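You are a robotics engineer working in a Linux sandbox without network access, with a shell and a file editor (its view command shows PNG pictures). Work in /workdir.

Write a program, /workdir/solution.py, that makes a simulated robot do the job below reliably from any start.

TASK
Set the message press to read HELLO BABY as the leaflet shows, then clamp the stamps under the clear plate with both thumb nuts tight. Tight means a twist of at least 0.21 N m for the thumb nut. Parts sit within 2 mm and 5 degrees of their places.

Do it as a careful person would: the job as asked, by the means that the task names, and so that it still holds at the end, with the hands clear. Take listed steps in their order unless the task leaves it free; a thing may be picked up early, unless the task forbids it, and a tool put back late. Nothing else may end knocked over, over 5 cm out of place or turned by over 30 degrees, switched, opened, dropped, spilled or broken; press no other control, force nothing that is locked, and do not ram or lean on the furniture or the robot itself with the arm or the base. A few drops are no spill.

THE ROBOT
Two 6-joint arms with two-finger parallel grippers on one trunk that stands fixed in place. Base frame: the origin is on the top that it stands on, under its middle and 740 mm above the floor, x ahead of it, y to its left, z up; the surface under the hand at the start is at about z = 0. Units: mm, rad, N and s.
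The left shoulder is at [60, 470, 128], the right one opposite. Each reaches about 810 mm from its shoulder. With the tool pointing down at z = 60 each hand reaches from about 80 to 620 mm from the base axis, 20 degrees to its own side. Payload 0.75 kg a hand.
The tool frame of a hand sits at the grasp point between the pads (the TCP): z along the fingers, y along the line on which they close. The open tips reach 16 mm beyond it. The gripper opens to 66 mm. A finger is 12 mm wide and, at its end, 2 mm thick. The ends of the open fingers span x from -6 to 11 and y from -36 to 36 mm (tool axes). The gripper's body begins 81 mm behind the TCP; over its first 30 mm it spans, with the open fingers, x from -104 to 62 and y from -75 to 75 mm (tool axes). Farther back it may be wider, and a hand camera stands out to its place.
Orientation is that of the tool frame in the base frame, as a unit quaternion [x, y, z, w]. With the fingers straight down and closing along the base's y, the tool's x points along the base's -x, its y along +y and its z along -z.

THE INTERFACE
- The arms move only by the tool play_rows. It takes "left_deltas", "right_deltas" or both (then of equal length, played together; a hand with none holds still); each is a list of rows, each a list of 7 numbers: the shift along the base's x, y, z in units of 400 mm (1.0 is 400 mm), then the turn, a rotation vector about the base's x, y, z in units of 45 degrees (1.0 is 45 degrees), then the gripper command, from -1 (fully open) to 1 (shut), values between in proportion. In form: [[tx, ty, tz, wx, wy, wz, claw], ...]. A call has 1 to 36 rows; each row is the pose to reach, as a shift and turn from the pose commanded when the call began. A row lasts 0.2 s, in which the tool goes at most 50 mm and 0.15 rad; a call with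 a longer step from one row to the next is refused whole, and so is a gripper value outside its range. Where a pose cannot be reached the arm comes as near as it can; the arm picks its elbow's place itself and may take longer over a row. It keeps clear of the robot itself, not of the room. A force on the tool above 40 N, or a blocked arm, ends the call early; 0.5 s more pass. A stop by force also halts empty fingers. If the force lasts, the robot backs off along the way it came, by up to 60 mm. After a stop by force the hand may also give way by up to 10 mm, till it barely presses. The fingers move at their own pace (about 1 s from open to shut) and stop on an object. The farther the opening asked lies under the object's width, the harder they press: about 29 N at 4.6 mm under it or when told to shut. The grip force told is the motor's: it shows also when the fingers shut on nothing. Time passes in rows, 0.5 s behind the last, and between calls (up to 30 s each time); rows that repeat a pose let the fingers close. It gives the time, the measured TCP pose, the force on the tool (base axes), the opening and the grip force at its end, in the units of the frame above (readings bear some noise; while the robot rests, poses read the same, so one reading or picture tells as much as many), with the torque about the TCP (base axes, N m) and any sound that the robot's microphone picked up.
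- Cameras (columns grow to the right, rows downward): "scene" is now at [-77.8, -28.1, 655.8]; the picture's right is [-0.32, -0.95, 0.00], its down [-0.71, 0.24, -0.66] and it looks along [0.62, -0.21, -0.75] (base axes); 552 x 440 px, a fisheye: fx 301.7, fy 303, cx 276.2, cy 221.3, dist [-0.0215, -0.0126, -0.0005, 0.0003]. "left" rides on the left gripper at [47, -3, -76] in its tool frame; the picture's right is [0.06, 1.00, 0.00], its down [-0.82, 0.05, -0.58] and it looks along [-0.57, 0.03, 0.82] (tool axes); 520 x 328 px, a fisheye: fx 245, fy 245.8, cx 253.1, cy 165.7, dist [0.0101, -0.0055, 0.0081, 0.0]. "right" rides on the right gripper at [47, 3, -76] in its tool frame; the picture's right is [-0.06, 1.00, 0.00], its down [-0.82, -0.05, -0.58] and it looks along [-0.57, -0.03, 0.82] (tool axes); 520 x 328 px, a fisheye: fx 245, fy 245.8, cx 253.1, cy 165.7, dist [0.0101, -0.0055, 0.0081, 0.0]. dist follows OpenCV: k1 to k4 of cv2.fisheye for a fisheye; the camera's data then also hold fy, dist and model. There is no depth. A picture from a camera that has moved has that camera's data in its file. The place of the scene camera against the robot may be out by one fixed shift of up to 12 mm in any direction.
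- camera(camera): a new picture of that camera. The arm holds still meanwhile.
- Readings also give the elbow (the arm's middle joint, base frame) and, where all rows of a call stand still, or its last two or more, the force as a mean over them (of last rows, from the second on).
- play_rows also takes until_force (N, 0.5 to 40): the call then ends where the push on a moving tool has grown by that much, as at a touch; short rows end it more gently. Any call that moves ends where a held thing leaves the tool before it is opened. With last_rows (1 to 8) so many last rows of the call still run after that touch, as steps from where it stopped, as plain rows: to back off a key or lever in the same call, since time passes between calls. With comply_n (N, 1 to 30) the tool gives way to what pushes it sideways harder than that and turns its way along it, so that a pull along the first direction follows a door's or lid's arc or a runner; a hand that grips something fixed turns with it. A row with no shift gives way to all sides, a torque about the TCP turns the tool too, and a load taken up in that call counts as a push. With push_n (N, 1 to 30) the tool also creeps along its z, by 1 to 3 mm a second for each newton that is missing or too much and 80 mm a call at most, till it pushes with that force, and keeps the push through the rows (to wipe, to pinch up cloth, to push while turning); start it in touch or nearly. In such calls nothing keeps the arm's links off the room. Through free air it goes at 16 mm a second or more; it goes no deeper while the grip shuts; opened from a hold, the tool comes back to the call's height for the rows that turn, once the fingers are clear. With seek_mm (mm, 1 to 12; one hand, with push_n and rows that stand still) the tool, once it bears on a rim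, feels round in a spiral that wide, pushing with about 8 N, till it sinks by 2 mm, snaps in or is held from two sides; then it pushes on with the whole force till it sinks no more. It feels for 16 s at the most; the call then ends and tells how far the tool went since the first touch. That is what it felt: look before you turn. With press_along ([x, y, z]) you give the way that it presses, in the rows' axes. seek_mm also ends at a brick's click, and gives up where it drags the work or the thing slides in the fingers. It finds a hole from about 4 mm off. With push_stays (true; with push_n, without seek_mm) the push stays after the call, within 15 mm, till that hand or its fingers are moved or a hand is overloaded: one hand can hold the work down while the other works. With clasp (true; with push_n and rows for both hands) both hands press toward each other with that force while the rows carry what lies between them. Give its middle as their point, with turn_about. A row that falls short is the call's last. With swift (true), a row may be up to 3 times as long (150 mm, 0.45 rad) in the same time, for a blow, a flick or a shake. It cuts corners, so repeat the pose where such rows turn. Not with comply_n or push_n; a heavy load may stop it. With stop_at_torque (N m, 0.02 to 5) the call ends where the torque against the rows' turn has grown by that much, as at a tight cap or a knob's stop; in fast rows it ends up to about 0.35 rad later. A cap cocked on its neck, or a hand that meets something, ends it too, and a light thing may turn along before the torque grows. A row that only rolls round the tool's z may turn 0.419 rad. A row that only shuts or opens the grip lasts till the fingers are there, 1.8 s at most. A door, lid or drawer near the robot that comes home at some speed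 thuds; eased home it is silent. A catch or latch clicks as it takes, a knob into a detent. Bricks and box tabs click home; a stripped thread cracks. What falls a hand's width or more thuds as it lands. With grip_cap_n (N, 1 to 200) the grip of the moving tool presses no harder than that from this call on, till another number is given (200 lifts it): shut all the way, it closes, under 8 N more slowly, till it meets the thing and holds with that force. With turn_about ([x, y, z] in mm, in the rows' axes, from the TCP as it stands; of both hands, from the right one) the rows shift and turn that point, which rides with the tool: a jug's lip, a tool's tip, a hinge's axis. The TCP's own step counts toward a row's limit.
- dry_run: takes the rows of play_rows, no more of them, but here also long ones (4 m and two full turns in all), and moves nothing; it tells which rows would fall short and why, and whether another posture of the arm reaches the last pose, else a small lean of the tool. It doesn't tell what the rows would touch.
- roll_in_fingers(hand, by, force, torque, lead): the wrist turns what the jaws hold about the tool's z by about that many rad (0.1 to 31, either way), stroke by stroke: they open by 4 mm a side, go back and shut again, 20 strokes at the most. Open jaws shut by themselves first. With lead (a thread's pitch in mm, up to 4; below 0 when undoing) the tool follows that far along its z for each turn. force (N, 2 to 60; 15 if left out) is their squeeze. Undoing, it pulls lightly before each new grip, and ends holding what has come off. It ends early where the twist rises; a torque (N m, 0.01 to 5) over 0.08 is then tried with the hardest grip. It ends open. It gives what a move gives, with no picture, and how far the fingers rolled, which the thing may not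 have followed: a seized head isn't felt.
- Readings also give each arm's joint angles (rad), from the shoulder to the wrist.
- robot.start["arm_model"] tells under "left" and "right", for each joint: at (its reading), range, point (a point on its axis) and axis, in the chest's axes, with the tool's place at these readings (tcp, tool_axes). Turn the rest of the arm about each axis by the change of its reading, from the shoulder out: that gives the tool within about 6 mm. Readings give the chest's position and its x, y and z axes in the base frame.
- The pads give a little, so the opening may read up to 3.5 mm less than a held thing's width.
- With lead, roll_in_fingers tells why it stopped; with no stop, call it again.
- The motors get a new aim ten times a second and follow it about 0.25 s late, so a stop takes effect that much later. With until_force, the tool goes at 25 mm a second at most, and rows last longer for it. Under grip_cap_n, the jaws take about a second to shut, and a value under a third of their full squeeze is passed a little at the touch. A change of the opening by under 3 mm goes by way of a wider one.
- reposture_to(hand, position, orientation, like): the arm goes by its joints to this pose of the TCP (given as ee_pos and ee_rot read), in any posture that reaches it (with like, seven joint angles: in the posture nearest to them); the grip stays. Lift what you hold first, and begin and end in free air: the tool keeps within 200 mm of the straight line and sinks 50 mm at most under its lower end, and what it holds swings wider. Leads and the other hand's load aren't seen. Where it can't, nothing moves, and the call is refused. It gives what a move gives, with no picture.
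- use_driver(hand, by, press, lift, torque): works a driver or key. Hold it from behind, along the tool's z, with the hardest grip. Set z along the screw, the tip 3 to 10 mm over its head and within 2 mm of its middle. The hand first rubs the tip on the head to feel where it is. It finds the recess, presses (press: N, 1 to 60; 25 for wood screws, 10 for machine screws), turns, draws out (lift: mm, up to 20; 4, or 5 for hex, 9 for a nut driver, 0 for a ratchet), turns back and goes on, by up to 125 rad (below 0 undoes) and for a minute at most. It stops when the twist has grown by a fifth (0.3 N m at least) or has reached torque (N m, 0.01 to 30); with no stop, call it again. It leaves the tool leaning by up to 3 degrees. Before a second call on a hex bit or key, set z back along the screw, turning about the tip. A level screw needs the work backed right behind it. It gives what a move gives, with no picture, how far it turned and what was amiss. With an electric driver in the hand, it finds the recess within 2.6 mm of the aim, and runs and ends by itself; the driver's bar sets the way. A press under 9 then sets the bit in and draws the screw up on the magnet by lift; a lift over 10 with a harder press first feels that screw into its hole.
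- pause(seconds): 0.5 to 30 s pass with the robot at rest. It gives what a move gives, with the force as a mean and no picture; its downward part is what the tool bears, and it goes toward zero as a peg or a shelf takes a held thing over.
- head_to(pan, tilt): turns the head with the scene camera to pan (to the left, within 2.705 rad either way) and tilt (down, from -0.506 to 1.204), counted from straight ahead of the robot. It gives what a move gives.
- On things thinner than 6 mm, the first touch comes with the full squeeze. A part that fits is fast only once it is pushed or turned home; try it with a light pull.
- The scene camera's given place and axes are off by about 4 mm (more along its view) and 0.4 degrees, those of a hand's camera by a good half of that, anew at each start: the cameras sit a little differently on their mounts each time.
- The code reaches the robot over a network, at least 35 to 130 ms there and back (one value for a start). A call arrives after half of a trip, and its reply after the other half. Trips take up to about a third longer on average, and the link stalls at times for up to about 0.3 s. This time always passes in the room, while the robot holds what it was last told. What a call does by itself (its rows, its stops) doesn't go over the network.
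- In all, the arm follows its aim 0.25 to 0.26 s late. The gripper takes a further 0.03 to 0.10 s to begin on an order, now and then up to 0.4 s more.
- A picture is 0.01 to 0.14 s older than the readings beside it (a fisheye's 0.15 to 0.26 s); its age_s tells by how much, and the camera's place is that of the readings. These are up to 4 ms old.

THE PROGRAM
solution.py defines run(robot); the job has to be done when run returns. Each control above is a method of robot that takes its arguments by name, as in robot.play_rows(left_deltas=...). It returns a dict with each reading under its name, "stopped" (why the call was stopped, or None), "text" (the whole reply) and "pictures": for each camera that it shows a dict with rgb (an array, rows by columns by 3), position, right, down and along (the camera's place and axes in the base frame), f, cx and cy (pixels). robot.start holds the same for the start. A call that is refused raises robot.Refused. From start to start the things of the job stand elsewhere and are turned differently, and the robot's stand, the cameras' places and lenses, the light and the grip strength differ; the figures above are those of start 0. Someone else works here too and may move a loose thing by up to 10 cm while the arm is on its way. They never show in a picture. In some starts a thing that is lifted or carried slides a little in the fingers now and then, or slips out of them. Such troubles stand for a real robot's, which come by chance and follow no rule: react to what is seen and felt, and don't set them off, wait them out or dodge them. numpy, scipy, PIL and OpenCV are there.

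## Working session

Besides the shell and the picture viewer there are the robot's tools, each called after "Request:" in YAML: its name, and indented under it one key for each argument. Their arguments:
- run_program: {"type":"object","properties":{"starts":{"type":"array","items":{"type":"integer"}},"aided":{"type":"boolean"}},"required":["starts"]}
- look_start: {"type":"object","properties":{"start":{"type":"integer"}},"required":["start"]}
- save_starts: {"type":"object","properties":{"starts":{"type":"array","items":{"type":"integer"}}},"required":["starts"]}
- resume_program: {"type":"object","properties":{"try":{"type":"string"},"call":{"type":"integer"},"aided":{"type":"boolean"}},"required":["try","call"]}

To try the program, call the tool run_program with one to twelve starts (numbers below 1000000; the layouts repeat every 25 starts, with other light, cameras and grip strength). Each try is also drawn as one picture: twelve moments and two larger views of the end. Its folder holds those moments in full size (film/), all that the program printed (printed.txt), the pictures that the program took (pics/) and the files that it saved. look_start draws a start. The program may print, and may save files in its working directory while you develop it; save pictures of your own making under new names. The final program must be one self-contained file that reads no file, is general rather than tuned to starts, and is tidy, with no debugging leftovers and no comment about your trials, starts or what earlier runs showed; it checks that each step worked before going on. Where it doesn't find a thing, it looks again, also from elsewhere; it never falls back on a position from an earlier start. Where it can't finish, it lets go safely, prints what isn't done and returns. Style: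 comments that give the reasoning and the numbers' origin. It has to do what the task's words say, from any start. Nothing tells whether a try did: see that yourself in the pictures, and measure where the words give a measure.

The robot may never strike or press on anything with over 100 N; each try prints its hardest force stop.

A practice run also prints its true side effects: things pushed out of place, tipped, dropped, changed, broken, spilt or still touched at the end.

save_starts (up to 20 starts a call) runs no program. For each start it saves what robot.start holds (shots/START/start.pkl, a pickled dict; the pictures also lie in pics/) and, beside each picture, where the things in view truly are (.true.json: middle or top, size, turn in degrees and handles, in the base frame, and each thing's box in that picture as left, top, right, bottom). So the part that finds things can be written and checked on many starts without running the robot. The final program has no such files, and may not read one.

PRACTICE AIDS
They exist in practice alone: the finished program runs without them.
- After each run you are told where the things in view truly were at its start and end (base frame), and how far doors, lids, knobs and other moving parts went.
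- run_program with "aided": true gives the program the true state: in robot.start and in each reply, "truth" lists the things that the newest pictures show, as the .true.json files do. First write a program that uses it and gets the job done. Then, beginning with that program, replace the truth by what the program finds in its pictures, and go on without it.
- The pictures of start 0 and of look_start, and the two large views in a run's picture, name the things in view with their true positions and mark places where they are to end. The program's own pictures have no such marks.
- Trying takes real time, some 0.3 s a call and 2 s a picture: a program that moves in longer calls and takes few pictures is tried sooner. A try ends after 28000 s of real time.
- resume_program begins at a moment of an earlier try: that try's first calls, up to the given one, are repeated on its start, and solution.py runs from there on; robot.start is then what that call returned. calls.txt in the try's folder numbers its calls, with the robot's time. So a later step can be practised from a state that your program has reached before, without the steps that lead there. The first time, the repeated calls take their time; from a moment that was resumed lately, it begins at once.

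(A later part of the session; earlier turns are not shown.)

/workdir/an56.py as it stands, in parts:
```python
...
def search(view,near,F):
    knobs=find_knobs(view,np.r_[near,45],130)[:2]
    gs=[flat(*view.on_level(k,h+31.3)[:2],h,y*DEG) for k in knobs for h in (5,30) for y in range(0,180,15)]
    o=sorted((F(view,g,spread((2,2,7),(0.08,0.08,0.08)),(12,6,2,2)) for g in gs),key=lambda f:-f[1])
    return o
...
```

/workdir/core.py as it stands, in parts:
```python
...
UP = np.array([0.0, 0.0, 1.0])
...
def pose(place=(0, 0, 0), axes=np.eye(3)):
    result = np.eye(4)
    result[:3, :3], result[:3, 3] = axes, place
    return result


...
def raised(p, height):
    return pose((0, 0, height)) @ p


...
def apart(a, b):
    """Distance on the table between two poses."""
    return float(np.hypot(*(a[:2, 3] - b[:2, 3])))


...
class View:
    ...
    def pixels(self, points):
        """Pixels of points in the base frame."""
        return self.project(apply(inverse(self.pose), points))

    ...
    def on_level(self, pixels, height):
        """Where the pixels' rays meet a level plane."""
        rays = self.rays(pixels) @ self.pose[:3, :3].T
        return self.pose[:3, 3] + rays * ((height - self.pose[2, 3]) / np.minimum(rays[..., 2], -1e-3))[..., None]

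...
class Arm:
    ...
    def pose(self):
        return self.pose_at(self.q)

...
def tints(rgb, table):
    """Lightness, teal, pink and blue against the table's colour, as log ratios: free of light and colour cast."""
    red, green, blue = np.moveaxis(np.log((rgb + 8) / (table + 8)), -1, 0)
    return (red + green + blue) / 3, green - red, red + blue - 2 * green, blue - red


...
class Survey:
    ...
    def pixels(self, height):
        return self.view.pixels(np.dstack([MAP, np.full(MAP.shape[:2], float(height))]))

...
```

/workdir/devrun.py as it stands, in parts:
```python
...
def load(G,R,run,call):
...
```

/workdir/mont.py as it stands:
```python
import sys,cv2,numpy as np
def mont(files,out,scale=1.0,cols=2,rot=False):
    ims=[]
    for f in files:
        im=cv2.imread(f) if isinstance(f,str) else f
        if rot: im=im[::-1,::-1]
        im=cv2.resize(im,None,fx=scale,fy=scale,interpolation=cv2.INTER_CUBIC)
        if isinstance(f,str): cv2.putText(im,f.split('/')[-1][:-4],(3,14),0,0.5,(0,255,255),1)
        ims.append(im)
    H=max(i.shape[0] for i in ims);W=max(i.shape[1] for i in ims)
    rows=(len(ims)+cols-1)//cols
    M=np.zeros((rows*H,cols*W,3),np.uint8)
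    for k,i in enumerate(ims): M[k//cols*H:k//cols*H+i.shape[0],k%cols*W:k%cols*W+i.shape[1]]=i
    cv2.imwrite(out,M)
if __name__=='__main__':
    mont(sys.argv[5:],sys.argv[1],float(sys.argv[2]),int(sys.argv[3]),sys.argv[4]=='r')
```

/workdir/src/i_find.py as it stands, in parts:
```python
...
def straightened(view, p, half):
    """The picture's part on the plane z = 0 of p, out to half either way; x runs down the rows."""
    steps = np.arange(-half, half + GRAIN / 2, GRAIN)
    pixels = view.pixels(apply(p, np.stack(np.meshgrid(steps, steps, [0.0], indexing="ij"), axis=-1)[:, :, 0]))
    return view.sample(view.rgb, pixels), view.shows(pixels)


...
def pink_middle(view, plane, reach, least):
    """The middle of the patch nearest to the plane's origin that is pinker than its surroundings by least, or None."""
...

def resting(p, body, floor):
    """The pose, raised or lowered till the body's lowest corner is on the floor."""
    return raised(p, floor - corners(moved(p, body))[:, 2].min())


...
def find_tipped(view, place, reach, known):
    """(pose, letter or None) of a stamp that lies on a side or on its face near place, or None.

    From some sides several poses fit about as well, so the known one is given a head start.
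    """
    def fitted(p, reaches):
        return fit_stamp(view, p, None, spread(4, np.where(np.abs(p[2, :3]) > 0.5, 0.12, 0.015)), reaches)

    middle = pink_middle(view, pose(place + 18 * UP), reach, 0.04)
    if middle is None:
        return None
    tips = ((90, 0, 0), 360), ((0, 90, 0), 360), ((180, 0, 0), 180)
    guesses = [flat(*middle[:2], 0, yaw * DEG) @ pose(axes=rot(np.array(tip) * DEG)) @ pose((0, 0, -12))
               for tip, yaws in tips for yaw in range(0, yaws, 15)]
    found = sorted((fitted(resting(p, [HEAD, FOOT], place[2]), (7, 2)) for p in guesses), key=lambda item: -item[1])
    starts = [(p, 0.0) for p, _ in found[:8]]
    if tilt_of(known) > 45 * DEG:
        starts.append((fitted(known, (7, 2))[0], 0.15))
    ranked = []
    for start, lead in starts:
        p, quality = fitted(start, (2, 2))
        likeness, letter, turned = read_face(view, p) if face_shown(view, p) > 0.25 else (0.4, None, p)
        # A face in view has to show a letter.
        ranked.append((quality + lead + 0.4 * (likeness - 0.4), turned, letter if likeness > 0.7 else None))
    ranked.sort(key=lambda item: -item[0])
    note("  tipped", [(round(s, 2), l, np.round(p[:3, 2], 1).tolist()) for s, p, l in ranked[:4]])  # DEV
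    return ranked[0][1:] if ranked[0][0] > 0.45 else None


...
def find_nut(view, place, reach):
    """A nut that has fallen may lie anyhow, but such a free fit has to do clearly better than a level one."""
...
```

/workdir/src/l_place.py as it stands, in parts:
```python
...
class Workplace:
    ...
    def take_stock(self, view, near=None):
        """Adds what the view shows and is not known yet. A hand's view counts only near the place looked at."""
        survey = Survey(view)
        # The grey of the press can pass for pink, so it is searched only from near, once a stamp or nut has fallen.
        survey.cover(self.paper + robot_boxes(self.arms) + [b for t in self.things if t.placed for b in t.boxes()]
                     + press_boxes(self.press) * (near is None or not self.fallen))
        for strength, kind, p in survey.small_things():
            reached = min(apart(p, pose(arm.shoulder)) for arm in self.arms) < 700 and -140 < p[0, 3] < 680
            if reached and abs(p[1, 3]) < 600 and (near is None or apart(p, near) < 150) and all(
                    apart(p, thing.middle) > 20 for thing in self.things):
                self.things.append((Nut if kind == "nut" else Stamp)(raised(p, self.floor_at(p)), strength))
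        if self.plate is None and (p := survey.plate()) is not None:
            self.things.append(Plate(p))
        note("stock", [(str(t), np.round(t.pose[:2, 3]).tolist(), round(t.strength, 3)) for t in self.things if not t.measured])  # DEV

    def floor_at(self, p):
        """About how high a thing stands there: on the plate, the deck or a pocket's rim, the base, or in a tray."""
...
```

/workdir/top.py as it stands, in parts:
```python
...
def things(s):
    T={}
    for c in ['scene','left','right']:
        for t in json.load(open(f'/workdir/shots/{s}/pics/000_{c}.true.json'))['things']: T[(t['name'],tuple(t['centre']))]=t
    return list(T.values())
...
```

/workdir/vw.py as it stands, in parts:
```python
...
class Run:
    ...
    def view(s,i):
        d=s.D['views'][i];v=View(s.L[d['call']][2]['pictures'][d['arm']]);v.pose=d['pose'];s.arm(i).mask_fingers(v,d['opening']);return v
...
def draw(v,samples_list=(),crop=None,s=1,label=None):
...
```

```bash
cd /workdir && for sv in "32 52" "36 50" "40 37"; do set -- $sv; echo == $1; grep -nE " v$2 " runs/040_start$1/notes.txt | cut -c1-260; grep -nE "DROPPED" runs/040_start$1/notes.txt| cut -c1-200; done; python - <<'E'
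from vw import *
ims=[draw(Run(d).view(i),s=1,label=f'{d} {i}') for d,i in (('040_start32',52),('040_start36',50),('040_start40',37))]
mont(ims,'v/a.png',1,3)
E
```

```text
== 32
139:[c178 v52 t325]   upright F F 0.59 0.27 0.35
140:[c178 v52 t325]   upright F V 0.2 0.4 11.2
141:[c178 v52 t325]   tipped [(0.59, None, [0.9, 0.5, 0.1]), (0.57, None, [0.9, 0.5, 0.1]), (0.57, None, [0.8, 0.6, 0.0]), (0.53, None, [0.0, 0.0, -1.0])]
142:[c178 v52 t325] measure stamp [ -24.14    2.39    8.31 -431.44 1468.63  419.77]
143:[c181 v52 t332] stock [('stamp', [336.0, 582.0], 0.033), ('stamp', [276.0, 598.0], 0.029), ('stamp', [-96.0, -100.0], 0.024), ('stamp', [238.0, 594.0], 0.021), ('stamp', [-100.0, 156.0], 0.026), ('stamp', [268.0, 578.0], 0.026), ('stamp', [242.0, -166.0], 
144:[c183 v52 t334] stock [('stamp', [336.0, 582.0], 0.033), ('stamp', [276.0, 598.0], 0.029), ('stamp', [-96.0, -100.0], 0.024), ('stamp', [238.0, 594.0], 0.021), ('stamp', [-100.0, 156.0], 0.026), ('stamp', [268.0, 578.0], 0.026), ('stamp', [242.0, -166.0], 
145:[c185 v52 t336] stock [('stamp', [336.0, 582.0], 0.033), ('stamp', [276.0, 598.0], 0.029), ('stamp', [-96.0, -100.0], 0.024), ('stamp', [238.0, 594.0], 0.021), ('stamp', [-100.0, 156.0], 0.026), ('stamp', [268.0, 578.0], 0.026), ('stamp', [242.0, -166.0], 
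96:[c124 v40 t215] DROPPED nut [ 233.46 -163.22  121.85] None
135:[c170 v50 t314] DROPPED nut [ 181.58 -208.41  109.74] None
== 36
135:[c167 v50 t400]   upright Y Y 0.57 0.2 0.23
136:[c167 v50 t400]   upright Y Y 0.57 0.22 0.45
137:[c167 v50 t400]   tipped [(0.88, None, [-0.6, 0.8, -0.0]), (0.88, None, [-0.6, 0.8, -0.0]), (0.88, None, [-0.6, 0.8, -0.0]), (0.75, None, [-0.6, 0.8, 0.0])]
138:[c167 v50 t400] measure stamp [    8.48    -1.      11.25 -1517.77  -490.38   464.65]
139:[c170 v50 t406] stock [('stamp', [676.0, -362.0], 0.021), ('stamp', [254.0, -10.0], 0.027), ('stamp', [208.0, -78.0], 0.023), ('stamp', [674.0, 190.0], 0.025)]
140:[c172 v50 t408] stock [('stamp', [676.0, -362.0], 0.021), ('stamp', [254.0, -10.0], 0.027), ('stamp', [208.0, -78.0], 0.023), ('stamp', [674.0, 190.0], 0.025)]
141:[c174 v50 t410] stock [('stamp', [676.0, -362.0], 0.021), ('stamp', [254.0, -10.0], 0.027), ('stamp', [208.0, -78.0], 0.023), ('stamp', [674.0, 190.0], 0.025)]
75:[c91 v32 t186] DROPPED nut [ 392.06 -138.54   90.56] None
131:[c159 v48 t390] DROPPED nut [ 348.53 -120.41   98.29] None
== 40
90:[c116 v37 t229]   upright L L 0.64 0.48 16.9
91:[c116 v37 t229]   upright L L 0.64 0.51 17.26
92:[c116 v37 t229]   tipped [(0.56, None, [-0.8, 0.6, 0.0]), (0.55, None, [-0.8, 0.7, 0.0]), (0.52, None, [0.6, 0.8, -0.0]), (0.52, None, [1.0, 0.1, -0.0])]
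93:[c116 v37 t229] measure stamp [   14.61   -15.25    14.91  -486.16 -1510.79  -450.04]
94:[c116 v37 t229] MOVE nut [490.53  45.26   0.03] left 6.68 41.4 False [180. -20.]
86:[c108 v35 t217] DROPPED nut [262.16 -63.76 130.65] None
```

View /workdir/v/a.png

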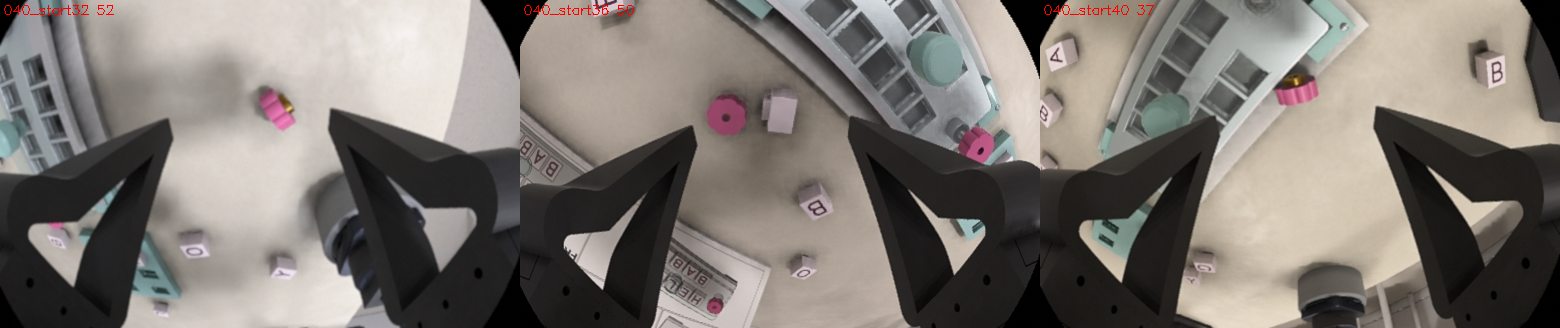

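```bash
cd /workdir && sed -n 120,160p runs/040_start36/notes.txt | cut -c1-330; cat runs/040_start36/printed.txt | tail -20
```

```text
[c144 v45 t343] measure nut [ -1.66  -0.82  -1.71 -48.49 -10.54   4.73]
[c146 v46 t347]   nut 0.97 179.08 93
[c146 v46 t347] measure nut [-0.4  -1.25 -2.6  -4.83  2.6   6.23]
[c146 v46 t347] checkpoint 146
[c146 v46 t347] MOVE nut [ 345.96 -121.03   15.22] right 54.32 41.4 False [300. -80.]
[c149 v47 t374]   nut 0.97 179.3 93
[c149 v47 t374] measure nut [ 0.07  1.53 -1.6  16.   -9.17 -3.55]
[c151 v47 t380]   lower 2.77 0.79 3.2
[c152 v47 t381]   lower -0.29 0.51 3.7
[c153 v47 t382] gripped nut 25.6 -0.01
[c155 v48 t383]   load 0.65 0.65 [-0.28  0.05 -0.72 -8.67 -3.93 -0.12] 25.6 [0.65, 0.65, 0.66]
[c159 v48 t390] DROPPED nut [ 348.53 -120.41   98.29] None
[c160 v48 t391] TROUBLE the arm was stopped: the held thing left
[c163 v48 t395] checkpoint 163
[c165 v49 t398] stock [('stamp', [676.0, -362.0], 0.021), ('stamp', [290.0, -8.0], 0.098), ('stamp', [254.0, -10.0], 0.027), ('stamp', [208.0, -78.0], 0.023)]
[c167 v50 t400]   upright Y Y 0.57 0.2 0.23
[c167 v50 t400]   upright Y Y 0.57 0.22 0.45
[c167 v50 t400]   tipped [(0.88, None, [-0.6, 0.8, -0.0]), (0.88, None, [-0.6, 0.8, -0.0]), (0.88, None, [-0.6, 0.8, -0.0]), (0.75, None, [-0.6, 0.8, 0.0])]
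[c167 v50 t400] measure stamp [    8.48    -1.      11.25 -1517.77  -490.38   464.65]
[c170 v50 t406] stock [('stamp', [676.0, -362.0], 0.021), ('stamp', [254.0, -10.0], 0.027), ('stamp', [208.0, -78.0], 0.023), ('stamp', [674.0, 190.0], 0.025)]
[c172 v50 t408] stock [('stamp', [676.0, -362.0], 0.021), ('stamp', [254.0, -10.0], 0.027), ('stamp', [208.0, -78.0], 0.023), ('stamp', [674.0, 190.0], 0.025)]
[c174 v50 t410] stock [('stamp', [676.0, -362.0], 0.021), ('stamp', [254.0, -10.0], 0.027), ('stamp', [208.0, -78.0], 0.023), ('stamp', [674.0, 190.0], 0.025)]
[c176 v51 t416] stock [('stamp', [676.0, -362.0], 0.021), ('stamp', [254.0, -10.0], 0.027), ('stamp', [208.0, -78.0], 0.023), ('stamp', [674.0, 190.0], 0.025), ('stamp', [250.0, 32.0], 0.029), ('stamp', [140.0, 68.0], 0.022), ('stamp', [142.0, 4.0], 0.021), ('stamp', [142.0, 38.0], 0.021)]
[c178 v52 t420] stock [('stamp', [676.0, -362.0], 0.021), ('stamp', [254.0, -10.0], 0.027), ('stamp', [208.0, -78.0], 0.023), ('stamp', [674.0, 190.0], 0.025), ('stamp', [250.0, 32.0], 0.029), ('stamp', [140.0, 68.0], 0.022), ('stamp', [142.0, 4.0], 0.021), ('stamp', [142.0, 38.0], 0.021)]
[c180 v53 t425] stock [('stamp', [676.0, -362.0], 0.021), ('stamp', [254.0, -10.0], 0.027), ('stamp', [208.0, -78.0], 0.023), ('stamp', [674.0, 190.0], 0.025), ('stamp', [250.0, 32.0], 0.029), ('stamp', [140.0, 68.0], 0.022), ('stamp', [142.0, 4.0], 0.021), ('stamp', [142.0, 38.0], 0.021)]
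[c182 v54 t429] stock [('stamp', [676.0, -362.0], 0.021), ('stamp', [254.0, -10.0], 0.027), ('stamp', [208.0, -78.0], 0.023), ('stamp', [674.0, 190.0], 0.025), ('stamp', [250.0, 32.0], 0.029), ('stamp', [140.0, 68.0], 0.022), ('stamp', [142.0, 4.0], 0.021), ('stamp', [142.0, 38.0], 0.021)]
[c184 v55 t434] stock [('stamp', [676.0, -362.0], 0.021), ('stamp', [254.0, -10.0], 0.027), ('stamp', [208.0, -78.0], 0.023), ('stamp', [674.0, 190.0], 0.025), ('stamp', [250.0, 32.0], 0.029), ('stamp', [140.0, 68.0], 0.022), ('stamp', [142.0, 4.0], 0.021), ('stamp', [142.0, 38.0], 0.021)]
[c186 v56 t438] stock [('stamp', [676.0, -362.0], 0.021), ('stamp', [254.0, -10.0], 0.027), ('stamp', [208.0, -78.0], 0.023), ('stamp', [674.0, 190.0], 0.025), ('stamp', [250.0, 32.0], 0.029), ('stamp', [140.0, 68.0], 0.022), ('stamp', [142.0, 4.0], 0.021), ('stamp', [142.0, 38.0], 0.021), ('stamp', [198.0, 130.0], 0.048), ('sta
[c188 v57 t440]   upright F F 0.57 0.38 0.79
[c188 v57 t440]   upright F L 0.52 0.4 1.05
[c188 v57 t440] measure stamp None
[c188 v57 t440] measure nut None
[c190 v58 t443] stock [('stamp', [676.0, -362.0], 0.021), ('stamp', [254.0, -10.0], 0.027), ('stamp', [208.0, -78.0], 0.023), ('stamp', [674.0, 190.0], 0.025), ('stamp', [250.0, 32.0], 0.029), ('stamp', [140.0, 68.0], 0.022), ('stamp', [142.0, 4.0], 0.021), ('stamp', [142.0, 38.0], 0.021), ('stamp', [150.0, 150.0], 0.024)]
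[c192 v59 t448] stock [('stamp', [676.0, -362.0], 0.021), ('stamp', [254.0, -10.0], 0.027), ('stamp', [208.0, -78.0], 0.023), ('stamp', [674.0, 190.0], 0.025), ('stamp', [250.0, 32.0], 0.029), ('stamp', [140.0, 68.0], 0.022), ('stamp', [142.0, 4.0], 0.021), ('stamp', [142.0, 38.0], 0.021), ('stamp', [150.0, 150.0], 0.024)]
[c194 v60 t451] stock [('stamp', [676.0, -362.0], 0.021), ('stamp', [254.0, -10.0], 0.027), ('stamp', [208.0, -78.0], 0.023), ('stamp', [674.0, 190.0], 0.025), ('stamp', [250.0, 32.0], 0.029), ('stamp', [140.0, 68.0], 0.022), ('stamp', [142.0, 4.0], 0.021), ('stamp', [142.0, 38.0], 0.021), ('stamp', [150.0, 150.0], 0.024), ('sta
[c196 v61 t454] stock [('stamp', [676.0, -362.0], 0.021), ('stamp', [254.0, -10.0], 0.027), ('stamp', [208.0, -78.0], 0.023), ('stamp', [674.0, 190.0], 0.025), ('stamp', [250.0, 32.0], 0.029), ('stamp', [140.0, 68.0], 0.022), ('stamp', [142.0, 4.0], 0.021), ('stamp', [142.0, 38.0], 0.021), ('stamp', [150.0, 150.0], 0.024), ('sta
[c199 v62 t464] stock [('stamp', [676.0, -362.0], 0.021), ('stamp', [254.0, -10.0], 0.027), ('stamp', [208.0, -78.0], 0.023), ('stamp', [674.0, 190.0], 0.025), ('stamp', [250.0, 32.0], 0.029), ('stamp', [140.0, 68.0], 0.022), ('stamp', [142.0, 4.0], 0.021), ('stamp', [142.0, 38.0], 0.021), ('stamp', [150.0, 150.0], 0.024), ('sta
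[c201 v63 t467] stock [('stamp', [676.0, -362.0], 0.021), ('stamp', [254.0, -10.0], 0.027), ('stamp', [208.0, -78.0], 0.023), ('stamp', [674.0, 190.0], 0.025), ('stamp', [250.0, 32.0], 0.029), ('stamp', [140.0, 68.0], 0.022), ('stamp', [142.0, 4.0], 0.021), ('stamp', [142.0, 38.0], 0.021), ('stamp', [150.0, 150.0], 0.024), ('sta
[c203 v64 t471] stock [('stamp', [676.0, -362.0], 0.021), ('stamp', [254.0, -10.0], 0.027), ('stamp', [208.0, -78.0], 0.023), ('stamp', [674.0, 190.0], 0.025), ('stamp', [250.0, 32.0], 0.029), ('stamp', [140.0, 68.0], 0.022), ('stamp', [142.0, 4.0], 0.021), ('stamp', [142.0, 38.0], 0.021), ('stamp', [150.0, 150.0], 0.024), ('sta
[c205 v65 t475] stock [('stamp', [676.0, -362.0], 0.021), ('stamp', [254.0, -10.0], 0.027), ('stamp', [208.0, -78.0], 0.023), ('stamp', [674.0, 190.0], 0.025), ('stamp', [250.0, 32.0], 0.029), ('stamp', [140.0, 68.0], 0.022), ('stamp', [142.0, 4.0], 0.021), ('stamp', [142.0, 38.0], 0.021), ('stamp', [150.0, 150.0], 0.024), ('sta
[c208 v66 t480] measure stamp None
(dropped nut tilted [ 392. -139.   91.] )
the arm was stopped: the held thing left
nut set (0, 84)
(dropped nut tilted [ 349. -120.   98.] )
the arm was stopped: the held thing left
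not done: no nut was found
```

```bash
cd /workdir && sed -n 109,121p src/g_routes.py && cat > an77.py <<'E'
from vw import *
import re,glob
S=[];ims=[]
def viv(view,place):
    rgb,_=straightened(view,pose(place),8)
    return ndimage.minimum_filter(tints(rgb,view.ground)[2],8).max()
for d in sorted(glob.glob('runs/0[1-4]*_*'))[int(sys.argv[1])::2]:
    try:
        vs=sorted({int(m[1]) for l in open(d+'/notes.txt') if (m:=re.search(r' v(\d+) t\d+\]   tipped',l))})
        if not vs: continue
        R=Run(d[5:])
    except Exception as e: continue
    for i in vs:
        try: v=R.view(i)
        except Exception: continue
        c=v.on_level(np.array([260.,120.]),15)
        m=pink_middle(v,pose(np.r_[c[:2],18]),30,0.04)
        if m is None: continue
        x=viv(v,m);S.append(x)
        if x>0.22: ims.append((x,draw(v,crop=(v.pixels(m),40),s=1.5,label=f'{x:.2f}')))
print(len(S),np.percentile(S,[5,50,75,90,95]))
pickle.dump(ims,open(f'v/ims{sys.argv[1]}.pkl','wb'))
E
(timeout 500 python an77.py 0 & timeout 500 python an77.py 1; wait); python - <<'E'
import pickle
from mont import mont
ims=sorted(pickle.load(open('v/ims0.pkl','rb'))+pickle.load(open('v/ims1.pkl','rb')),key=lambda x:x[0])
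print(len(ims));mont([i for _,i in ims][:96],'v/a.png',1,12)
E
```

```text
    def viewpoint(self, target, depth, yaws=range(0, 360, 45), leans=(0, 20, 35, -20)):
        """The handiest pose that has the target this far ahead of the open fingers, or None."""
        outward = unit((target - self.arm.shoulder) * (1, 1, 0))
        best = (np.inf, None)
        for yaw, lean in itertools.product(yaws, leans):
            p = pose(target, rot(np.cross(outward, UP) * lean * DEG)) @ hand_down(yaw * DEG) @ pose((10, 0, -depth))
            q = self.arm.joints_for(p, 0.1)
            if q is None:
                continue
            cost = leans.index(lean) * 2 + np.abs(q - self.arm.q).max()
            if cost < best[0] and min(self.gaps(q, FULL_OPENING)) > 20:
                best = (cost, p)
        return best[1]
16 [0.04 0.08 0.11 0.13 0.13]
37 [0.03 0.1  0.12 0.15 1.02]
3
```

View /workdir/v/a.png

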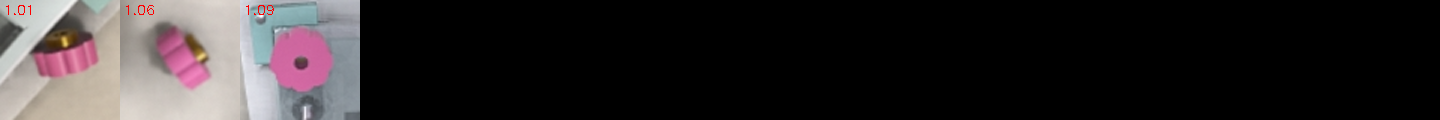

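```bash
cd /workdir && python - <<'E'
import re
p='src/i_find.py';s=open(p).read()
s=s.replace('''def resting(p, body, floor):''','''def vivid(view, place):
    """Whether a nut shows at this place. Its pink is about 1, a stamp's 0.1 but for the ink's lines, 2 mm wide."""
    rgb, _ = straightened(view, pose(place), 8)
    return ndimage.minimum_filter(tints(rgb, view.ground)[2], 8).max() > 0.5


def resting(p, body, floor):''',1)
s=s.replace('''    middle = pink_middle(view, pose(place + 18 * UP), reach, 0.04)
    if middle is None:
''','''    middle = pink_middle(view, pose(place + 18 * UP), reach, 0.04)
    if middle is None or vivid(view, middle):
''',1)
open(p,'w').write(s)
p='src/l_place.py';s=open(p).read()
old='''            if reached and abs(p[1, 3]) < 600 and (near is None or apart(p, near) < 150) and all(
                    apart(p, thing.middle) > 20 for thing in self.things):
                self.things.append((Nut if kind == "nut" else Stamp)(raised(p, self.floor_at(p)), strength))
'''
new='''            # A falling nut may have knocked a stamp away and taken its place.
            known = any(apart(p, t.middle) < 20 for t in self.things if kind != "nut" or not isinstance(t, Stamp))
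            if reached and abs(p[1, 3]) < 600 and (near is None or apart(p, near) < 150) and not known:
                self.things.append((Nut if kind == "nut" else Stamp)(raised(p, self.floor_at(p)), strength))
'''
assert old in s
s=s.replace(old,new,1)
open(p,'w').write(s)
E
./build.sh; python - <<'E'
from vw import *
log=[]
core.note=lambda *a:log.append(a)
for d,i in (('040_start32',52),('040_start36',50),('040_start40',37)):
    R=Run(d);v=R.view(i)
    for px in ([275,108],[205,115],[258,110],[258,92]):
        c=v.on_level(np.array(px,float),12);c[2]=0
        log.clear()
        t=find_tipped(v,c,18,np.eye(4));n=find_nut(v,c,18)
        print(d,px,c,'stamp',None if t is None else t[0][:3,3],'nut',None if n is None else (n[:3,3],n[:3,2]),[l for l in log if l[0]=='  nut'])
E
```

```text
040_start32 [275, 108] [ 83.59 -99.91   0.  ] stamp None nut (array([  74.57, -105.57,   14.88]), array([0.85, 0.52, 0.1 ])) [('  nut', np.float64(0.8225856410373968), 84.48080625624004, 93)]
040_start32 [205, 115] [133.03 -97.76   0.  ] stamp None nut None []
040_start32 [258, 110] [ 95.42 -98.97   0.  ] stamp None nut (array([  74.47, -105.57,   14.81]), array([0.85, 0.52, 0.11])) [('  nut', np.float64(0.8169313937669096), 83.74831725043482, 93)]
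040_start32 [258, 92] [  94.79 -112.07    0.  ] stamp None nut None []
040_start36 [275, 108] [283.01   8.48   0.  ] stamp [298.48  -9.    11.25] nut None []
040_start36 [205, 115] [320.31 -25.81   0.  ] stamp None nut (array([319.15, -25.14,   2.  ]), array([-0.01, -0.  ,  1.  ])) [('  nut', np.float64(0.9191029852120087), 0.3296041336033563, 3)]
040_start36 [258, 110] [292.25   0.58   0.  ] stamp [298.48  -9.    11.24] nut None []
040_start36 [258, 92] [282.27  -8.49   0.  ] stamp [298.48  -9.    11.24] nut None []
040_start40 [275, 108] [ 225.98 -175.72    0.  ] stamp None nut (array([ 254.09, -182.81,   16.22]), array([-0.82,  0.55,  0.19])) [('  nut', np.float64(0.8293259115633869), 78.95164992866151, 93)]
040_start40 [205, 115] [ 262.16 -136.55    0.  ] stamp [ 238.23 -126.62    3.94] nut None []
040_start40 [258, 110] [ 234.33 -166.01    0.  ] stamp None nut (array([ 254.08, -182.81,   16.19]), array([-0.82,  0.55,  0.19])) [('  nut', np.float64(0.8295045680784845), 78.95487895316285, 93)]
040_start40 [258, 92] [ 243.85 -176.54    0.  ] stamp None nut (array([ 254.08, -182.81,   16.18]), array([-0.82,  0.55,  0.19])) [('  nut', np.float64(0.8304506170099886), 78.99779098757372, 93)]
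```

```bash
cd /workdir && cat src/a_geom.py src/b_view.py src/c_models.py
```

```text
import collections
import contextlib
import copy
import functools
import itertools
import math

import cv2
import numpy as np
from scipy import ndimage

DEG = math.pi / 180
UP = np.array([0.0, 0.0, 1.0])


class Trouble(Exception):
    """A step did not work; the message tells what was seen or felt."""


class Unfinished(Exception):
    """The job cannot go on."""


# ------------------------------------------------------------------ poses (4 x 4, mm and rad)

def rot(vector):
    return cv2.Rodrigues(np.asarray(vector, float))[0]


def rotvec(matrix):
    return cv2.Rodrigues(np.ascontiguousarray(matrix[:3, :3]))[0].ravel()


def pose(place=(0, 0, 0), axes=np.eye(3)):
    result = np.eye(4)
    result[:3, :3], result[:3, 3] = axes, place
    return result


def flat(x, y, z=0.0, yaw=0.0):
    return pose((x, y, z), rot((0, 0, yaw)))


def inverse(p):
    return pose(-p[:3, :3].T @ p[:3, 3], p[:3, :3].T)


def apply(p, points):
    return np.asarray(points, float) @ p[:3, :3].T + p[:3, 3]


def from_twist(twist):
    return pose(twist[:3], rot(twist[3:]))


def to_twist(p):
    return np.r_[p[:3, 3], rotvec(p)]


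def hand_down(yaw=0.0):
    """The tool's axes with the fingers straight down."""
    return pose(axes=rot((0, 0, yaw)) @ rot((0, math.pi, 0)))


def raised(p, height):
    return pose((0, 0, height)) @ p


def yaw_of(p):
    return math.atan2(p[1, 0], p[0, 0])


def tilt_of(p):
    return math.acos(np.clip(p[2, 2], -1, 1))


def apart(a, b):
    """Distance on the table between two poses."""
    return float(np.hypot(*(a[:2, 3] - b[:2, 3])))


def wrap(angle):
    return (angle + math.pi) % (2 * math.pi) - math.pi


def unit(vectors):
    return vectors / (np.linalg.norm(vectors, axis=-1, keepdims=True) + 1e-12)


def spread(mm, rad):
    """Information matrix of a pose that is known to these standard deviations."""
    return np.diag(1 / np.r_[np.broadcast_to(mm, 3), np.broadcast_to(rad, 3)] ** 2)


def box(p, low, high):
    """A box in the frame p, as the pose of its middle and its half sizes."""
    low, high = np.asarray(low, float), np.asarray(high, float)
    return p @ pose((low + high) / 2), (high - low) / 2


def moved(p, boxes):
    return [(p @ middle, half) for middle, half in boxes]


def corners(boxes):
    signs = np.array(list(itertools.product((1, -1), repeat=3)))
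    return np.vstack([apply(middle, signs * half) for middle, half in boxes])


def column(p, radius, low, high):
    """An upright cylinder, as the four boxes of an octagon."""
    return [box(p @ flat(0, 0, 0, k * 45 * DEG), (-radius, -0.41 * radius, low), (radius, 0.41 * radius, high))
            for k in range(4)]


def clearance(points, boxes):
    """Least distance of the points from the boxes; below zero inside one."""
    if not boxes:
        return np.inf
    middles, halves = map(np.array, zip(*boxes))
    beyond = np.abs(middles[:, :3, :3].swapaxes(1, 2) @ (np.ascontiguousarray(points.T) - middles[:, :3, 3:]))
    beyond -= halves[..., None]
    deepest = beyond.max(axis=1).min()
    return float(deepest if deepest < 0 else np.sqrt((np.maximum(beyond, 0) ** 2).sum(axis=1).min()))


def hidden(points, boxes):
    """Which points (camera frame) lie behind one of the boxes."""
    result = np.zeros(len(points), bool)
    for middle, half in boxes:
        eye = -middle[:3, 3] @ middle[:3, :3]
        rays = points @ middle[:3, :3] + 1e-9
        # The box is shrunk a little so that it does not hide its own outline.
        a, b = (0.15 - half - eye) / rays, (half - 0.15 - eye) / rays
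        enter, leave = np.minimum(a, b).max(axis=1), np.maximum(a, b).min(axis=1)
        result |= (enter < leave) & (enter < 1) & (leave > 0)
    return result


# ------------------------------------------------------------------ pictures and outline fitting

STEP, INK, TEAL, PINK, DARK, CLEAR = range(6)      # what a picture shows across a line of a model


def lines(path, kind, pitch, margin=1.5, closed=False):
    """Samples (place, direction, kind) along a polyline; blur rounds corners, so they are left out."""
    path = np.asarray(path, float)
    samples = []
    for a, b in zip(path, np.roll(path, -1, axis=0) if closed else path[1:]):
        length = np.linalg.norm(b - a)
        inner = max(length - 2 * margin, 0.0)
        count = int(inner / pitch) + 1
        for s in (np.arange(count) + 0.5) / count * inner + (length - inner) / 2:
            samples.append(np.r_[a + (b - a) * s / length, (b - a) / length, kind])
    return np.array(samples)


def rectangle(half_x, half_y, z, kind, pitch, margin=1.5, at=(0, 0)):
    path = [(at[0] + sx * half_x, at[1] + sy * half_y, z) for sx, sy in ((1, 1), (-1, 1), (-1, -1), (1, -1))]
    return lines(path, kind, pitch, margin, closed=True)


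def circle(radius, z, kind, count, at=(0, 0)):
    a = np.arange(count) * 2 * math.pi / count
    c, s, zero = np.cos(a), np.sin(a), np.zeros(count)
    return np.c_[at[0] + radius * c, at[1] + radius * s, zero + z, -s, c, zero, zero + kind]


def placed(p, samples):
    return np.c_[apply(p, samples[:, :3]), samples[:, 3:6] @ p[:3, :3].T, samples[:, 6]]


class View:
    """A picture with its lens, the camera's pose, and a mask of what the fingers cover."""

    def __init__(self, picture):
        self.focal = np.array([picture["f"], picture.get("fy", picture["f"])])
        self.centre = np.array([picture["cx"], picture["cy"]])
        self.bend = np.asarray(picture.get("dist", np.zeros(4)), float)
        axes = np.array([picture["right"], picture["down"], picture["along"]], float).T
        u, _, vt = np.linalg.svd(axes)
        self.pose = pose(picture["position"], u @ vt)
        self.rgb = np.asarray(picture["rgb"], np.float32)
        red, green, blue = np.moveaxis(self.rgb, 2, 0)
        self.grey = self.rgb.mean(axis=2)
        self.layers = np.dstack([self.grey, red - green, blue - green])
        self.size = np.array(self.grey.shape[::-1])
        # The fisheye leaves the corners of the picture black.
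        black = ndimage.binary_opening(self.rgb.max(axis=2) < 14, iterations=2)
        self.covered = ndimage.binary_dilation(black, iterations=4)

    def ground(self):
        """The commonest colour of a hand's picture is the table's."""
        return np.median(self.rgb[~self.covered], axis=0)

    def _bent(self, angle):
        return angle * (1 + sum(k * angle ** (2 * i + 2) for i, k in enumerate(self.bend)))

    def project(self, points):
        """Pixels of points in the camera's frame."""
        radius = np.hypot(points[..., 0], points[..., 1]) + 1e-9
        angle = np.minimum(np.arctan2(radius, points[..., 2]), 1.5)
        return points[..., :2] * (self._bent(angle) / radius)[..., None] * self.focal + self.centre

    def pixels(self, points):
        """Pixels of points in the base frame."""
        return self.project(apply(inverse(self.pose), points))

    def rays(self, pixels):
        plane = (np.asarray(pixels, float) - self.centre) / self.focal
        bent = np.linalg.norm(plane, axis=-1) + 1e-9
        angle = bent
        for _ in range(5):
            angle = angle * bent / self._bent(angle)
        return np.concatenate([plane * (np.sin(angle) / bent)[..., None], np.cos(angle)[..., None]], axis=-1)

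    def on_level(self, pixels, height):
        """Where the pixels' rays meet a level plane."""
        rays = self.rays(pixels) @ self.pose[:3, :3].T
        return self.pose[:3, 3] + rays * ((height - self.pose[2, 3]) / np.minimum(rays[..., 2], -1e-3))[..., None]

    def sample(self, image, pixels):
        grid = pixels.astype(np.float32).reshape(-1, pixels.shape[-2], 2)
        values = cv2.remap(image, grid, None, cv2.INTER_LINEAR, borderMode=cv2.BORDER_REPLICATE)
        return values.reshape(pixels.shape[:-1] + image.shape[2:])

    def shows(self, pixels):
        inside = np.all((pixels > 2) & (pixels < self.size - 3), axis=-1)
        columns, rows = np.moveaxis(np.clip(np.round(pixels), 0, self.size - 1).astype(int), -1, 0)
        return inside & ~self.covered[rows, columns]

    def answers(self, samples, reach):
        """How strongly the picture shows each sample's (camera frame) line, at offsets across it."""
        points, directions, kind = samples[:, :3], samples[:, 3:6], samples[:, 6]
        at = self.project(points)
        along = unit(self.project(points + 0.3 * directions) - at)
        normal = np.c_[along[:, 1], -along[:, 0]]       # to the left, where a signed outline has its inside
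        offsets = np.arange(-reach - 4, reach + 4.1, 0.5)
        track = at[:, None] + normal[:, None] * offsets[None, :, None]
        profile = sum(self.sample(self.layers, track + side * along[:, None]) for side in (-1, 0, 1)) / 3
        slope = ndimage.gaussian_filter1d(profile, 1.3 + reach / 10, axis=1, order=1) * 2
        answer = np.sqrt(slope[..., 0] ** 2 + 2 * (slope[..., 1:] ** 2).sum(axis=2))
        answer[kind == TEAL] = -2 * slope[kind == TEAL, :, 1]
        answer[kind == PINK] = slope[kind == PINK, :, 1]
        answer[kind == DARK] = -slope[kind == DARK, :, 0]
        if np.any(kind == CLEAR):
            # The clear plate takes about 4 % of the red from what lies under it; far stronger steps are not its edge.
            tint = profile[kind == CLEAR, :, 1] / (profile[kind == CLEAR, :, 0] + 8)
            faint = -1000 * ndimage.gaussian_filter1d(tint, 1.8 + reach / 10, axis=1, order=1)
            answer[kind == CLEAR] = faint * (ndimage.maximum_filter1d(np.abs(faint), 11, axis=1) < 22)
        if np.any(kind == INK):
            # An ink stroke is 1.7 mm wide: the filter is matched to its width in this picture.
            width = 1.7 * self.focal[0] / np.linalg.norm(points[kind == INK], axis=1).mean()
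            sigma = max(0.9, 0.35 * width)
            bend = ndimage.gaussian_filter1d(profile[kind == INK, :, 0], 2 * sigma, axis=1, order=2)
            answer[kind == INK] = 4 * sigma * bend
        return at, normal, offsets[7:-7], answer[:, 7:-7]

    def slopes(self, p, local, normal):
        """How far each point moves along its normal, in pixels, per mm and rad of the model's pose."""
        points = apply(p, local)
        at = self.project(points)
        slope = np.stack([np.einsum("ij,ij->i", self.project(points + 0.05 * axis) - at, normal) / 0.05
                          for axis in p[:3, :3].T], axis=1)
        return np.c_[slope, np.cross(local, slope)]

    def fit(self, samples, guess, prior, reaches=(6, 2, 2), own=(), others=(), start=None):
        """Moves a model (its pose in the camera's frame) till its lines lie on the picture's.

        prior is the information on the guess; own (model frame) and others (camera frame) are boxes
        that may hide lines. Each reach is how many pixels are searched across the lines in one round.
        """
        p, result = guess if start is None else start, Fit(guess, np.zeros((6, 6)), 0.0, 0)
        for reach in reaches:
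            points = apply(p, samples[:, :3])
            seen = samples[self.shows(self.project(points)) & ~hidden(points, moved(p, own) + list(others))]
            if len(seen) < 6:
                break
            at, normal, offsets, answer = self.answers(placed(p, seen), reach)
            jacobian, off = self.slopes(p, seen[:, :3], normal), to_twist(inverse(guess) @ p)
            if reach > 3:
                p = p @ from_twist(best_step(answer, offsets, jacobian, prior, off))
                continue
            shift, weight = nearest_peaks(answer, offsets)
            step = np.zeros(6)
            for _ in range(5):
                # Cauchy weights; neighbouring samples err alike, so each counts as good to 0.7 pixel.
                miss = shift - jacobian @ step
                trust = weight / (1 + (miss / (0.25 * reach)) ** 2) / 0.7 ** 2
                information = jacobian.T @ (jacobian * trust[:, None])
                step += np.linalg.solve(information + prior, jacobian.T @ (trust * miss) - prior @ (off + step))
            p = p @ from_twist(step)
            result = Fit(p, information, float(np.mean(weight * np.exp(-0.5 * (miss / 0.8) ** 2))), len(seen))
        return result


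def best_step(answer, offsets, jacobian, prior, off):
    """Random search for the step that most lines favour together, so that no single one traps the fit."""
    merit = np.clip(answer, -3, 30)
    merit = np.pad(merit / (np.abs(merit) + 8), ((0, 0), (1, 1)))
    # Steps are drawn from the prior, narrowed so that the lines stay within the offsets searched.
    width = np.linalg.inv(prior + jacobian.T @ jacobian / len(jacobian) * (2.5 / offsets[-1]) ** 2)
    middle, random, best = np.zeros(6), np.random.default_rng(0), (-np.inf, None)
    for _ in range(5):
        steps = middle + random.standard_normal((800, 6)) @ np.linalg.cholesky(width).T
        steps[0] = middle if best[1] is None else best[1]
        places = np.clip(np.round((steps @ jacobian.T - offsets[0]) * 2).astype(int) + 1, 0, merit.shape[1] - 1)
        scores = merit[np.arange(len(merit)), places].sum(axis=1)
        scores -= 0.5 * np.einsum("ij,jk,ik->i", steps + off, prior, steps + off)
        top = steps[np.argsort(-scores)[:20]]
        best, middle = (scores.max(), top[0]), top[:5].mean(axis=0)
        width = 0.2 * width + 0.8 * np.cov(top.T)
    return best[1]


def nearest_peaks(answer, offsets):
    """The offset of the likeliest line for each sample, and a weight (zero: none found)."""
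    peaks = (answer[:, 1:-1] >= answer[:, :-2]) & (answer[:, 1:-1] > answer[:, 2:])
    merit = peaks * np.sqrt(np.clip(answer[:, 1:-1], 0, 25)) * np.exp(-0.5 * (offsets[1:-1] / (0.6 * offsets[-1])) ** 2)
    best, rows = merit.argmax(axis=1) + 1, np.arange(len(answer))
    before, top, after = answer[rows, best - 1], answer[rows, best], answer[rows, best + 1]
    shift = offsets[best] + np.clip(0.25 * (before - after) / (before - 2 * top + after - 1e-9), -0.5, 0.5)
    # The grain gives slopes of about 1 grey level a pixel; from 6 on an edge counts in full.
    return shift, np.clip((top - 1.2) / 5, 0, 1) * (merit.max(axis=1) > 0)


class Fit:
    """A fitted pose, its information matrix, the share of lines that agree, and how many were in view."""

    def __init__(self, p, information, quality, count):
        self.pose, self.information, self.quality, self.count = p, information, quality, count


# ------------------------------------------------------------------ the things, in mm
# All sizes were measured in close pictures from the hand cameras.

# A fingertip ends 16.6 mm beyond the TCP and its middle lies 3.3 mm toward the camera.
TIPS = np.array([3.3, 0.0, 16.6])


def finger_lines(opening):
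    """The three straight outlines of each finger that the hand's camera sees (tool frame)."""
    outlines = (((7.3, 0.05, 16.6), (1.7, 0.05, 16.6), 1.2), ((-5.7, 1.2, 4.8), (-17.8, 4.6, -28.8), 3),
                ((15.4, 17.3, -18.6), (10.2, 6.9, 6.6), 2.3))
    samples = []
    for side in (1, -1):
        for a, b, pitch in outlines:
            ends = (np.array([a, b]) + (0, opening / 2, 0)) * (1, side, 1)
            samples.append(lines(ends[::side], DARK, pitch, margin=0))
    return np.vstack(samples)


def finger_slice(opening, side, back):
    """Corners of a finger's cross-section so far behind its tip."""
    half, inner, outer = 4.9 + 0.36 * back, opening / 2 + 0.1 * back, opening / 2 + 2.8 + 0.41 * back
    narrow = 4.9 + 0.21 * back
    return np.array([(TIPS[0] + x, side * y, TIPS[2] - back)
                     for x, y in ((-half, inner), (half, inner), (narrow, outer), (-narrow, outer))])


@functools.cache
def hand_points(opening):
    """Points all over the fingers, the gripper's cross-shaped body, its camera and the wrist (tool frame)."""
    slices = [finger_slice(opening, side, back) for side in (1, -1) for back in (0, 4, 8, 13, 20, 30, 45, 65)]
    fingers = np.vstack(slices + [(s + np.roll(s, 1, axis=0)) / 2 for s in slices])
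    body = [(x, y, z) for xs, ys, zs in (((-30, 0, 30), range(-75, 76, 15), (-81, -111)),
                                         (np.linspace(-104, 62, 11), (-25, 0, 25), (-81, -111)),
                                         ((35, 62), (-22, 0, 22), (-68,)),
                                         ((-35, 0, 35), (-35, 0, 35), (-145, -180, -215)))
            for x in xs for y in ys for z in zs]
    return np.vstack([fingers, body])


# A stamp's frame lies under its foot; x is the letter's up and y its left.
HEAD = box(np.eye(4), (-12.85, -10.75, 5), (12.85, 10.75, 22))
FOOT = box(np.eye(4), (-9, -6.5, 0), (9, 6.5, 5))
FACE = 22.0

# Each letter's strokes, as (right, up) from the middle of the face.
LETTERS = {
    "A": [[(-6.2, -8.3), (0, 8.3), (6.2, -8.3)], [(-4.2, -3.1), (4.2, -3.1)]],
    "B": [[(-5.2, 0), (2.3, 0), (4.7, 2.2), (4.7, 6.1), (2.3, 8.3), (-5.2, 8.3), (-5.2, -8.3), (2.6, -8.3),
           (5.7, -6), (5.7, -2.3), (2.3, 0)]],
    "E": [[(5.2, 8.3), (-5.2, 8.3), (-5.2, -8.3), (5.2, -8.3)], [(-5.2, 0), (3.1, 0)]],
    "F": [[(5.2, 8.3), (-5.2, 8.3), (-5.2, -8.3)], [(-5.2, 0), (3.1, 0)]],
    "H": [[(-5.2, 8.3), (-5.2, -8.3)], [(5.2, 8.3), (5.2, -8.3)], [(-5.2, 0), (5.2, 0)]],
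    "L": [[(-5.2, 8.3), (-5.2, -8.3), (5.2, -8.3)]],
    "O": [[(-2.6, 8.3), (2.6, 8.3), (5.7, 5), (5.7, -5), (2.6, -8.3), (-2.6, -8.3), (-5.7, -5), (-5.7, 5),
           (-2.6, 8.3)]],
    "R": [[(-5.2, -8.3), (-5.2, 8.3), (2.6, 8.3), (5.2, 6.1), (5.2, 2.4), (2.6, 0.2), (-5.2, 0.2)],
          [(-0.3, 0.2), (5.3, -8.3)]],
    "V": [[(-6.2, 8.3), (0, -8.3), (6.2, 8.3)]],
    "Y": [[(-5.7, 8.3), (0, 0), (5.7, 8.3)], [(0, 0), (0, -8.3)]],
}


def strokes(letter):
    """A letter's strokes in the stamp's frame; they print 3 % smaller than drawn above."""
    return [np.array([(0.967 * up, -0.972 * right, FACE) for right, up in stroke])
            for stroke in LETTERS.get(letter, ())]


def edges(block, pitch):
    middle, (x, y, z) = block
    uprights = [lines([(a * x, b * y, -z), (a * x, b * y, z)], STEP, pitch, 2) for a in (1, -1) for b in (1, -1)]
    return placed(middle, np.vstack([rectangle(x, y, side * z, STEP, pitch, 2) for side in (1, -1)] + uprights))


@functools.cache
def stamp_lines(letter, foot=False):
    """The head's edges and the letter's strokes; the foot shows only on a stamp that has tipped over."""
    parts = [edges(HEAD, 2.5)] + [lines(stroke, INK, 1.5, 1.3) for stroke in strokes(letter)]
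    return np.vstack(parts + [edges(FOOT, 2)[edges(FOOT, 2)[:, 2] < 4.9]] * foot)


# The press's frame lies on the table under its middle, with x away from the robot.
DECK, SEAT = 22.0, 11.0         # heights of the deck, and of a seated stamp's lowest point
POCKETS = [(21.95, (2 - i) * 25.57) for i in range(5)] + [(-21.95, (1.5 - i) * 25.57) for i in range(4)]


def press_lines(eye, letters=()):
    """The deck, its brackets, the (pocket, letter)s set so far and the other pockets, seen from eye (press frame)."""
    samples = [rectangle(43.95, 100, DECK, STEP, 5, 4)]
    for at, letter in letters:
        face = stamp_lines(letter)[stamp_lines(letter)[:, 2] > FACE - 0.1]
        samples.append(placed(flat(*at, SEAT), face[::2]))
    for at in sorted(set(POCKETS) - dict(letters).keys()):
        ledge = rectangle(10.9, 9.3, DECK - 7.9, DARK, 4.5, 2, at)
        rays = eye - ledge[:, :3]
        hiding = (rays[:, 0] * ledge[:, 4] - rays[:, 1] * ledge[:, 3]) / rays[:, 2] * 7.9
        samples += [rectangle(13.2, 11.4, DECK, DARK, 4.5, 3, at), ledge[hiding < 1.4]]
    bracket = np.array([(44.5, 76), (54.95, 76), (54.95, 112), (24, 112), (24, 100.5)])
    for signs in itertools.product((1, -1), repeat=2):
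        samples.append(lines(np.c_[bracket * signs, np.full(5, DECK - 1.9)], STEP, 5, 2))
    return np.vstack(samples)


def facing(samples, eye):
    """Which samples of a level outline lie on its side toward the eye."""
    rays = eye - samples[:, :3]
    return rays[:, 0] * samples[:, 4] > rays[:, 1] * samples[:, 3]


# The plate's frame lies under its middle, with y along it as on the press.
STUDS = [(0, 84), (0, -84)]
KNOB, KNOB_RIM = box(np.eye(4), (-12, -12, 19), (12, 12, 35)), 31.3
SHEET = box(np.eye(4), (-39, -99, 0), (39, 99, 5))
ON_PLATE = 38.5         # the height of the seated plate's top, and so of a tight nut's underside


def plate_lines(eye, dark=False):
    """The outlines of sheet and knob. Flat on the table the sheet looks dark; elsewhere only its tint shows."""
    knob = circle(14, KNOB_RIM, TEAL, 28), circle(13.4, 18.7, TEAL, 28)
    sheet = [rectangle(39.2, 99, 1, STEP, 5, 8) if dark else rectangle(40, 100.3, z, CLEAR, 5, 8) for z in (4.7, 0.3)]
    return np.vstack([ring[facing(ring, eye) == near] for rings in (sheet, knob) for near, ring in enumerate(rings)])


# A nut is a pink disc with eight lobes, one of them along x, on a brass hub.
DISC, HUB = column(flat(0, 0, 0, 22.5 * DEG), 13.3, 5, 15), box(flat(0, 0, 0, 22.5 * DEG), (-7, -7, 0), (7, 7, 5))


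def nut_lines(eye):
    """The rims of the disc, and the bore. From the side its two flanks show too, and from there or below the hub."""
    angles = (np.arange(8)[:, None] * 45 + (-15, -7, 0, 7, 15)).ravel() * DEG + np.array([[0], [0.01]])
    radii, samples = 13.25 + 1.1 * np.abs(np.cos(4 * angles)), []
    for z, outward in ((15, 1), (5, -1)):
        at, ahead = np.stack([radii * np.cos(angles), radii * np.sin(angles), np.full(angles.shape, z)], axis=-1)
        rim = np.c_[at, unit(ahead - at), np.full(len(at), PINK)]
        near, face = facing(rim, eye), (eye[2] - z) * outward > 0
        rim[near & face, 6] = STEP
        rim[:, 3:6] *= outward if face else -outward
        samples.append(rim[near | face])
    rise, toward = unit(eye - 10 * UP)[2], flat(0, 0, 0, math.atan2(eye[1], eye[0]))
    if abs(rise) < 0.6:
        samples += [placed(toward, lines([(2, 14 * side, 10 - 5 * side), (2, 14 * side, 10 + 5 * side)], PINK, 2))
                    for side in (1, -1)]
    if rise < 0.2:
        hub = circle(7, 0, STEP, 20)
        samples.append(hub[facing(hub, eye) | (rise < -0.2)])
    if abs(rise) > 0.3:
        samples.append(circle(3.14, 15 * (rise > 0), DARK, 12))
    return np.vstack(samples)


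def press_boxes(p):
    """The base plate, the deck in its brackets, and the two studs on their posts."""
    posts = [box(p @ flat(*at), (-r, -r, 0), (r, r, top)) for at in STUDS for r, top in ((9, 33), (3, 49))]
    brackets = [box(p, (-55, y, 0), (55, y + 36, 20)) for y in (-112, 76)]
    return [box(p, (-64, -122, 0), (64, 122, 8)), box(p, (-44, -100, 0), (44, 100, DECK))] + brackets + posts


def leaflet_box(p, depth, margin=0):
    """The leaflet is 420 mm wide and leans back by 193 mm over 265 mm; p lies on its lower edge."""
    return box(p @ pose(axes=rot((0, math.atan2(193, 265), 0))), (0, -210 - margin, 0), (depth, 210 + margin, 328))


# The robot's own parts: the mast leans back from its collar and flange; an arm's base has a housing behind it.
FLANGE = column(flat(0, 0), 40, 0, 60) + column(flat(0, 0), 52, 0, 30)
MAST = FLANGE + column(pose((0, 0, 70), rot((0, -0.3, 0))), 29, -20, 450)


def base_boxes(shoulder):
    p = flat(*shoulder[:2])
    return column(p, 78, 0, 175) + column(p, 105, 0, 20) + [box(p, (-200, -55, 0), (0, 55, 75))]
```

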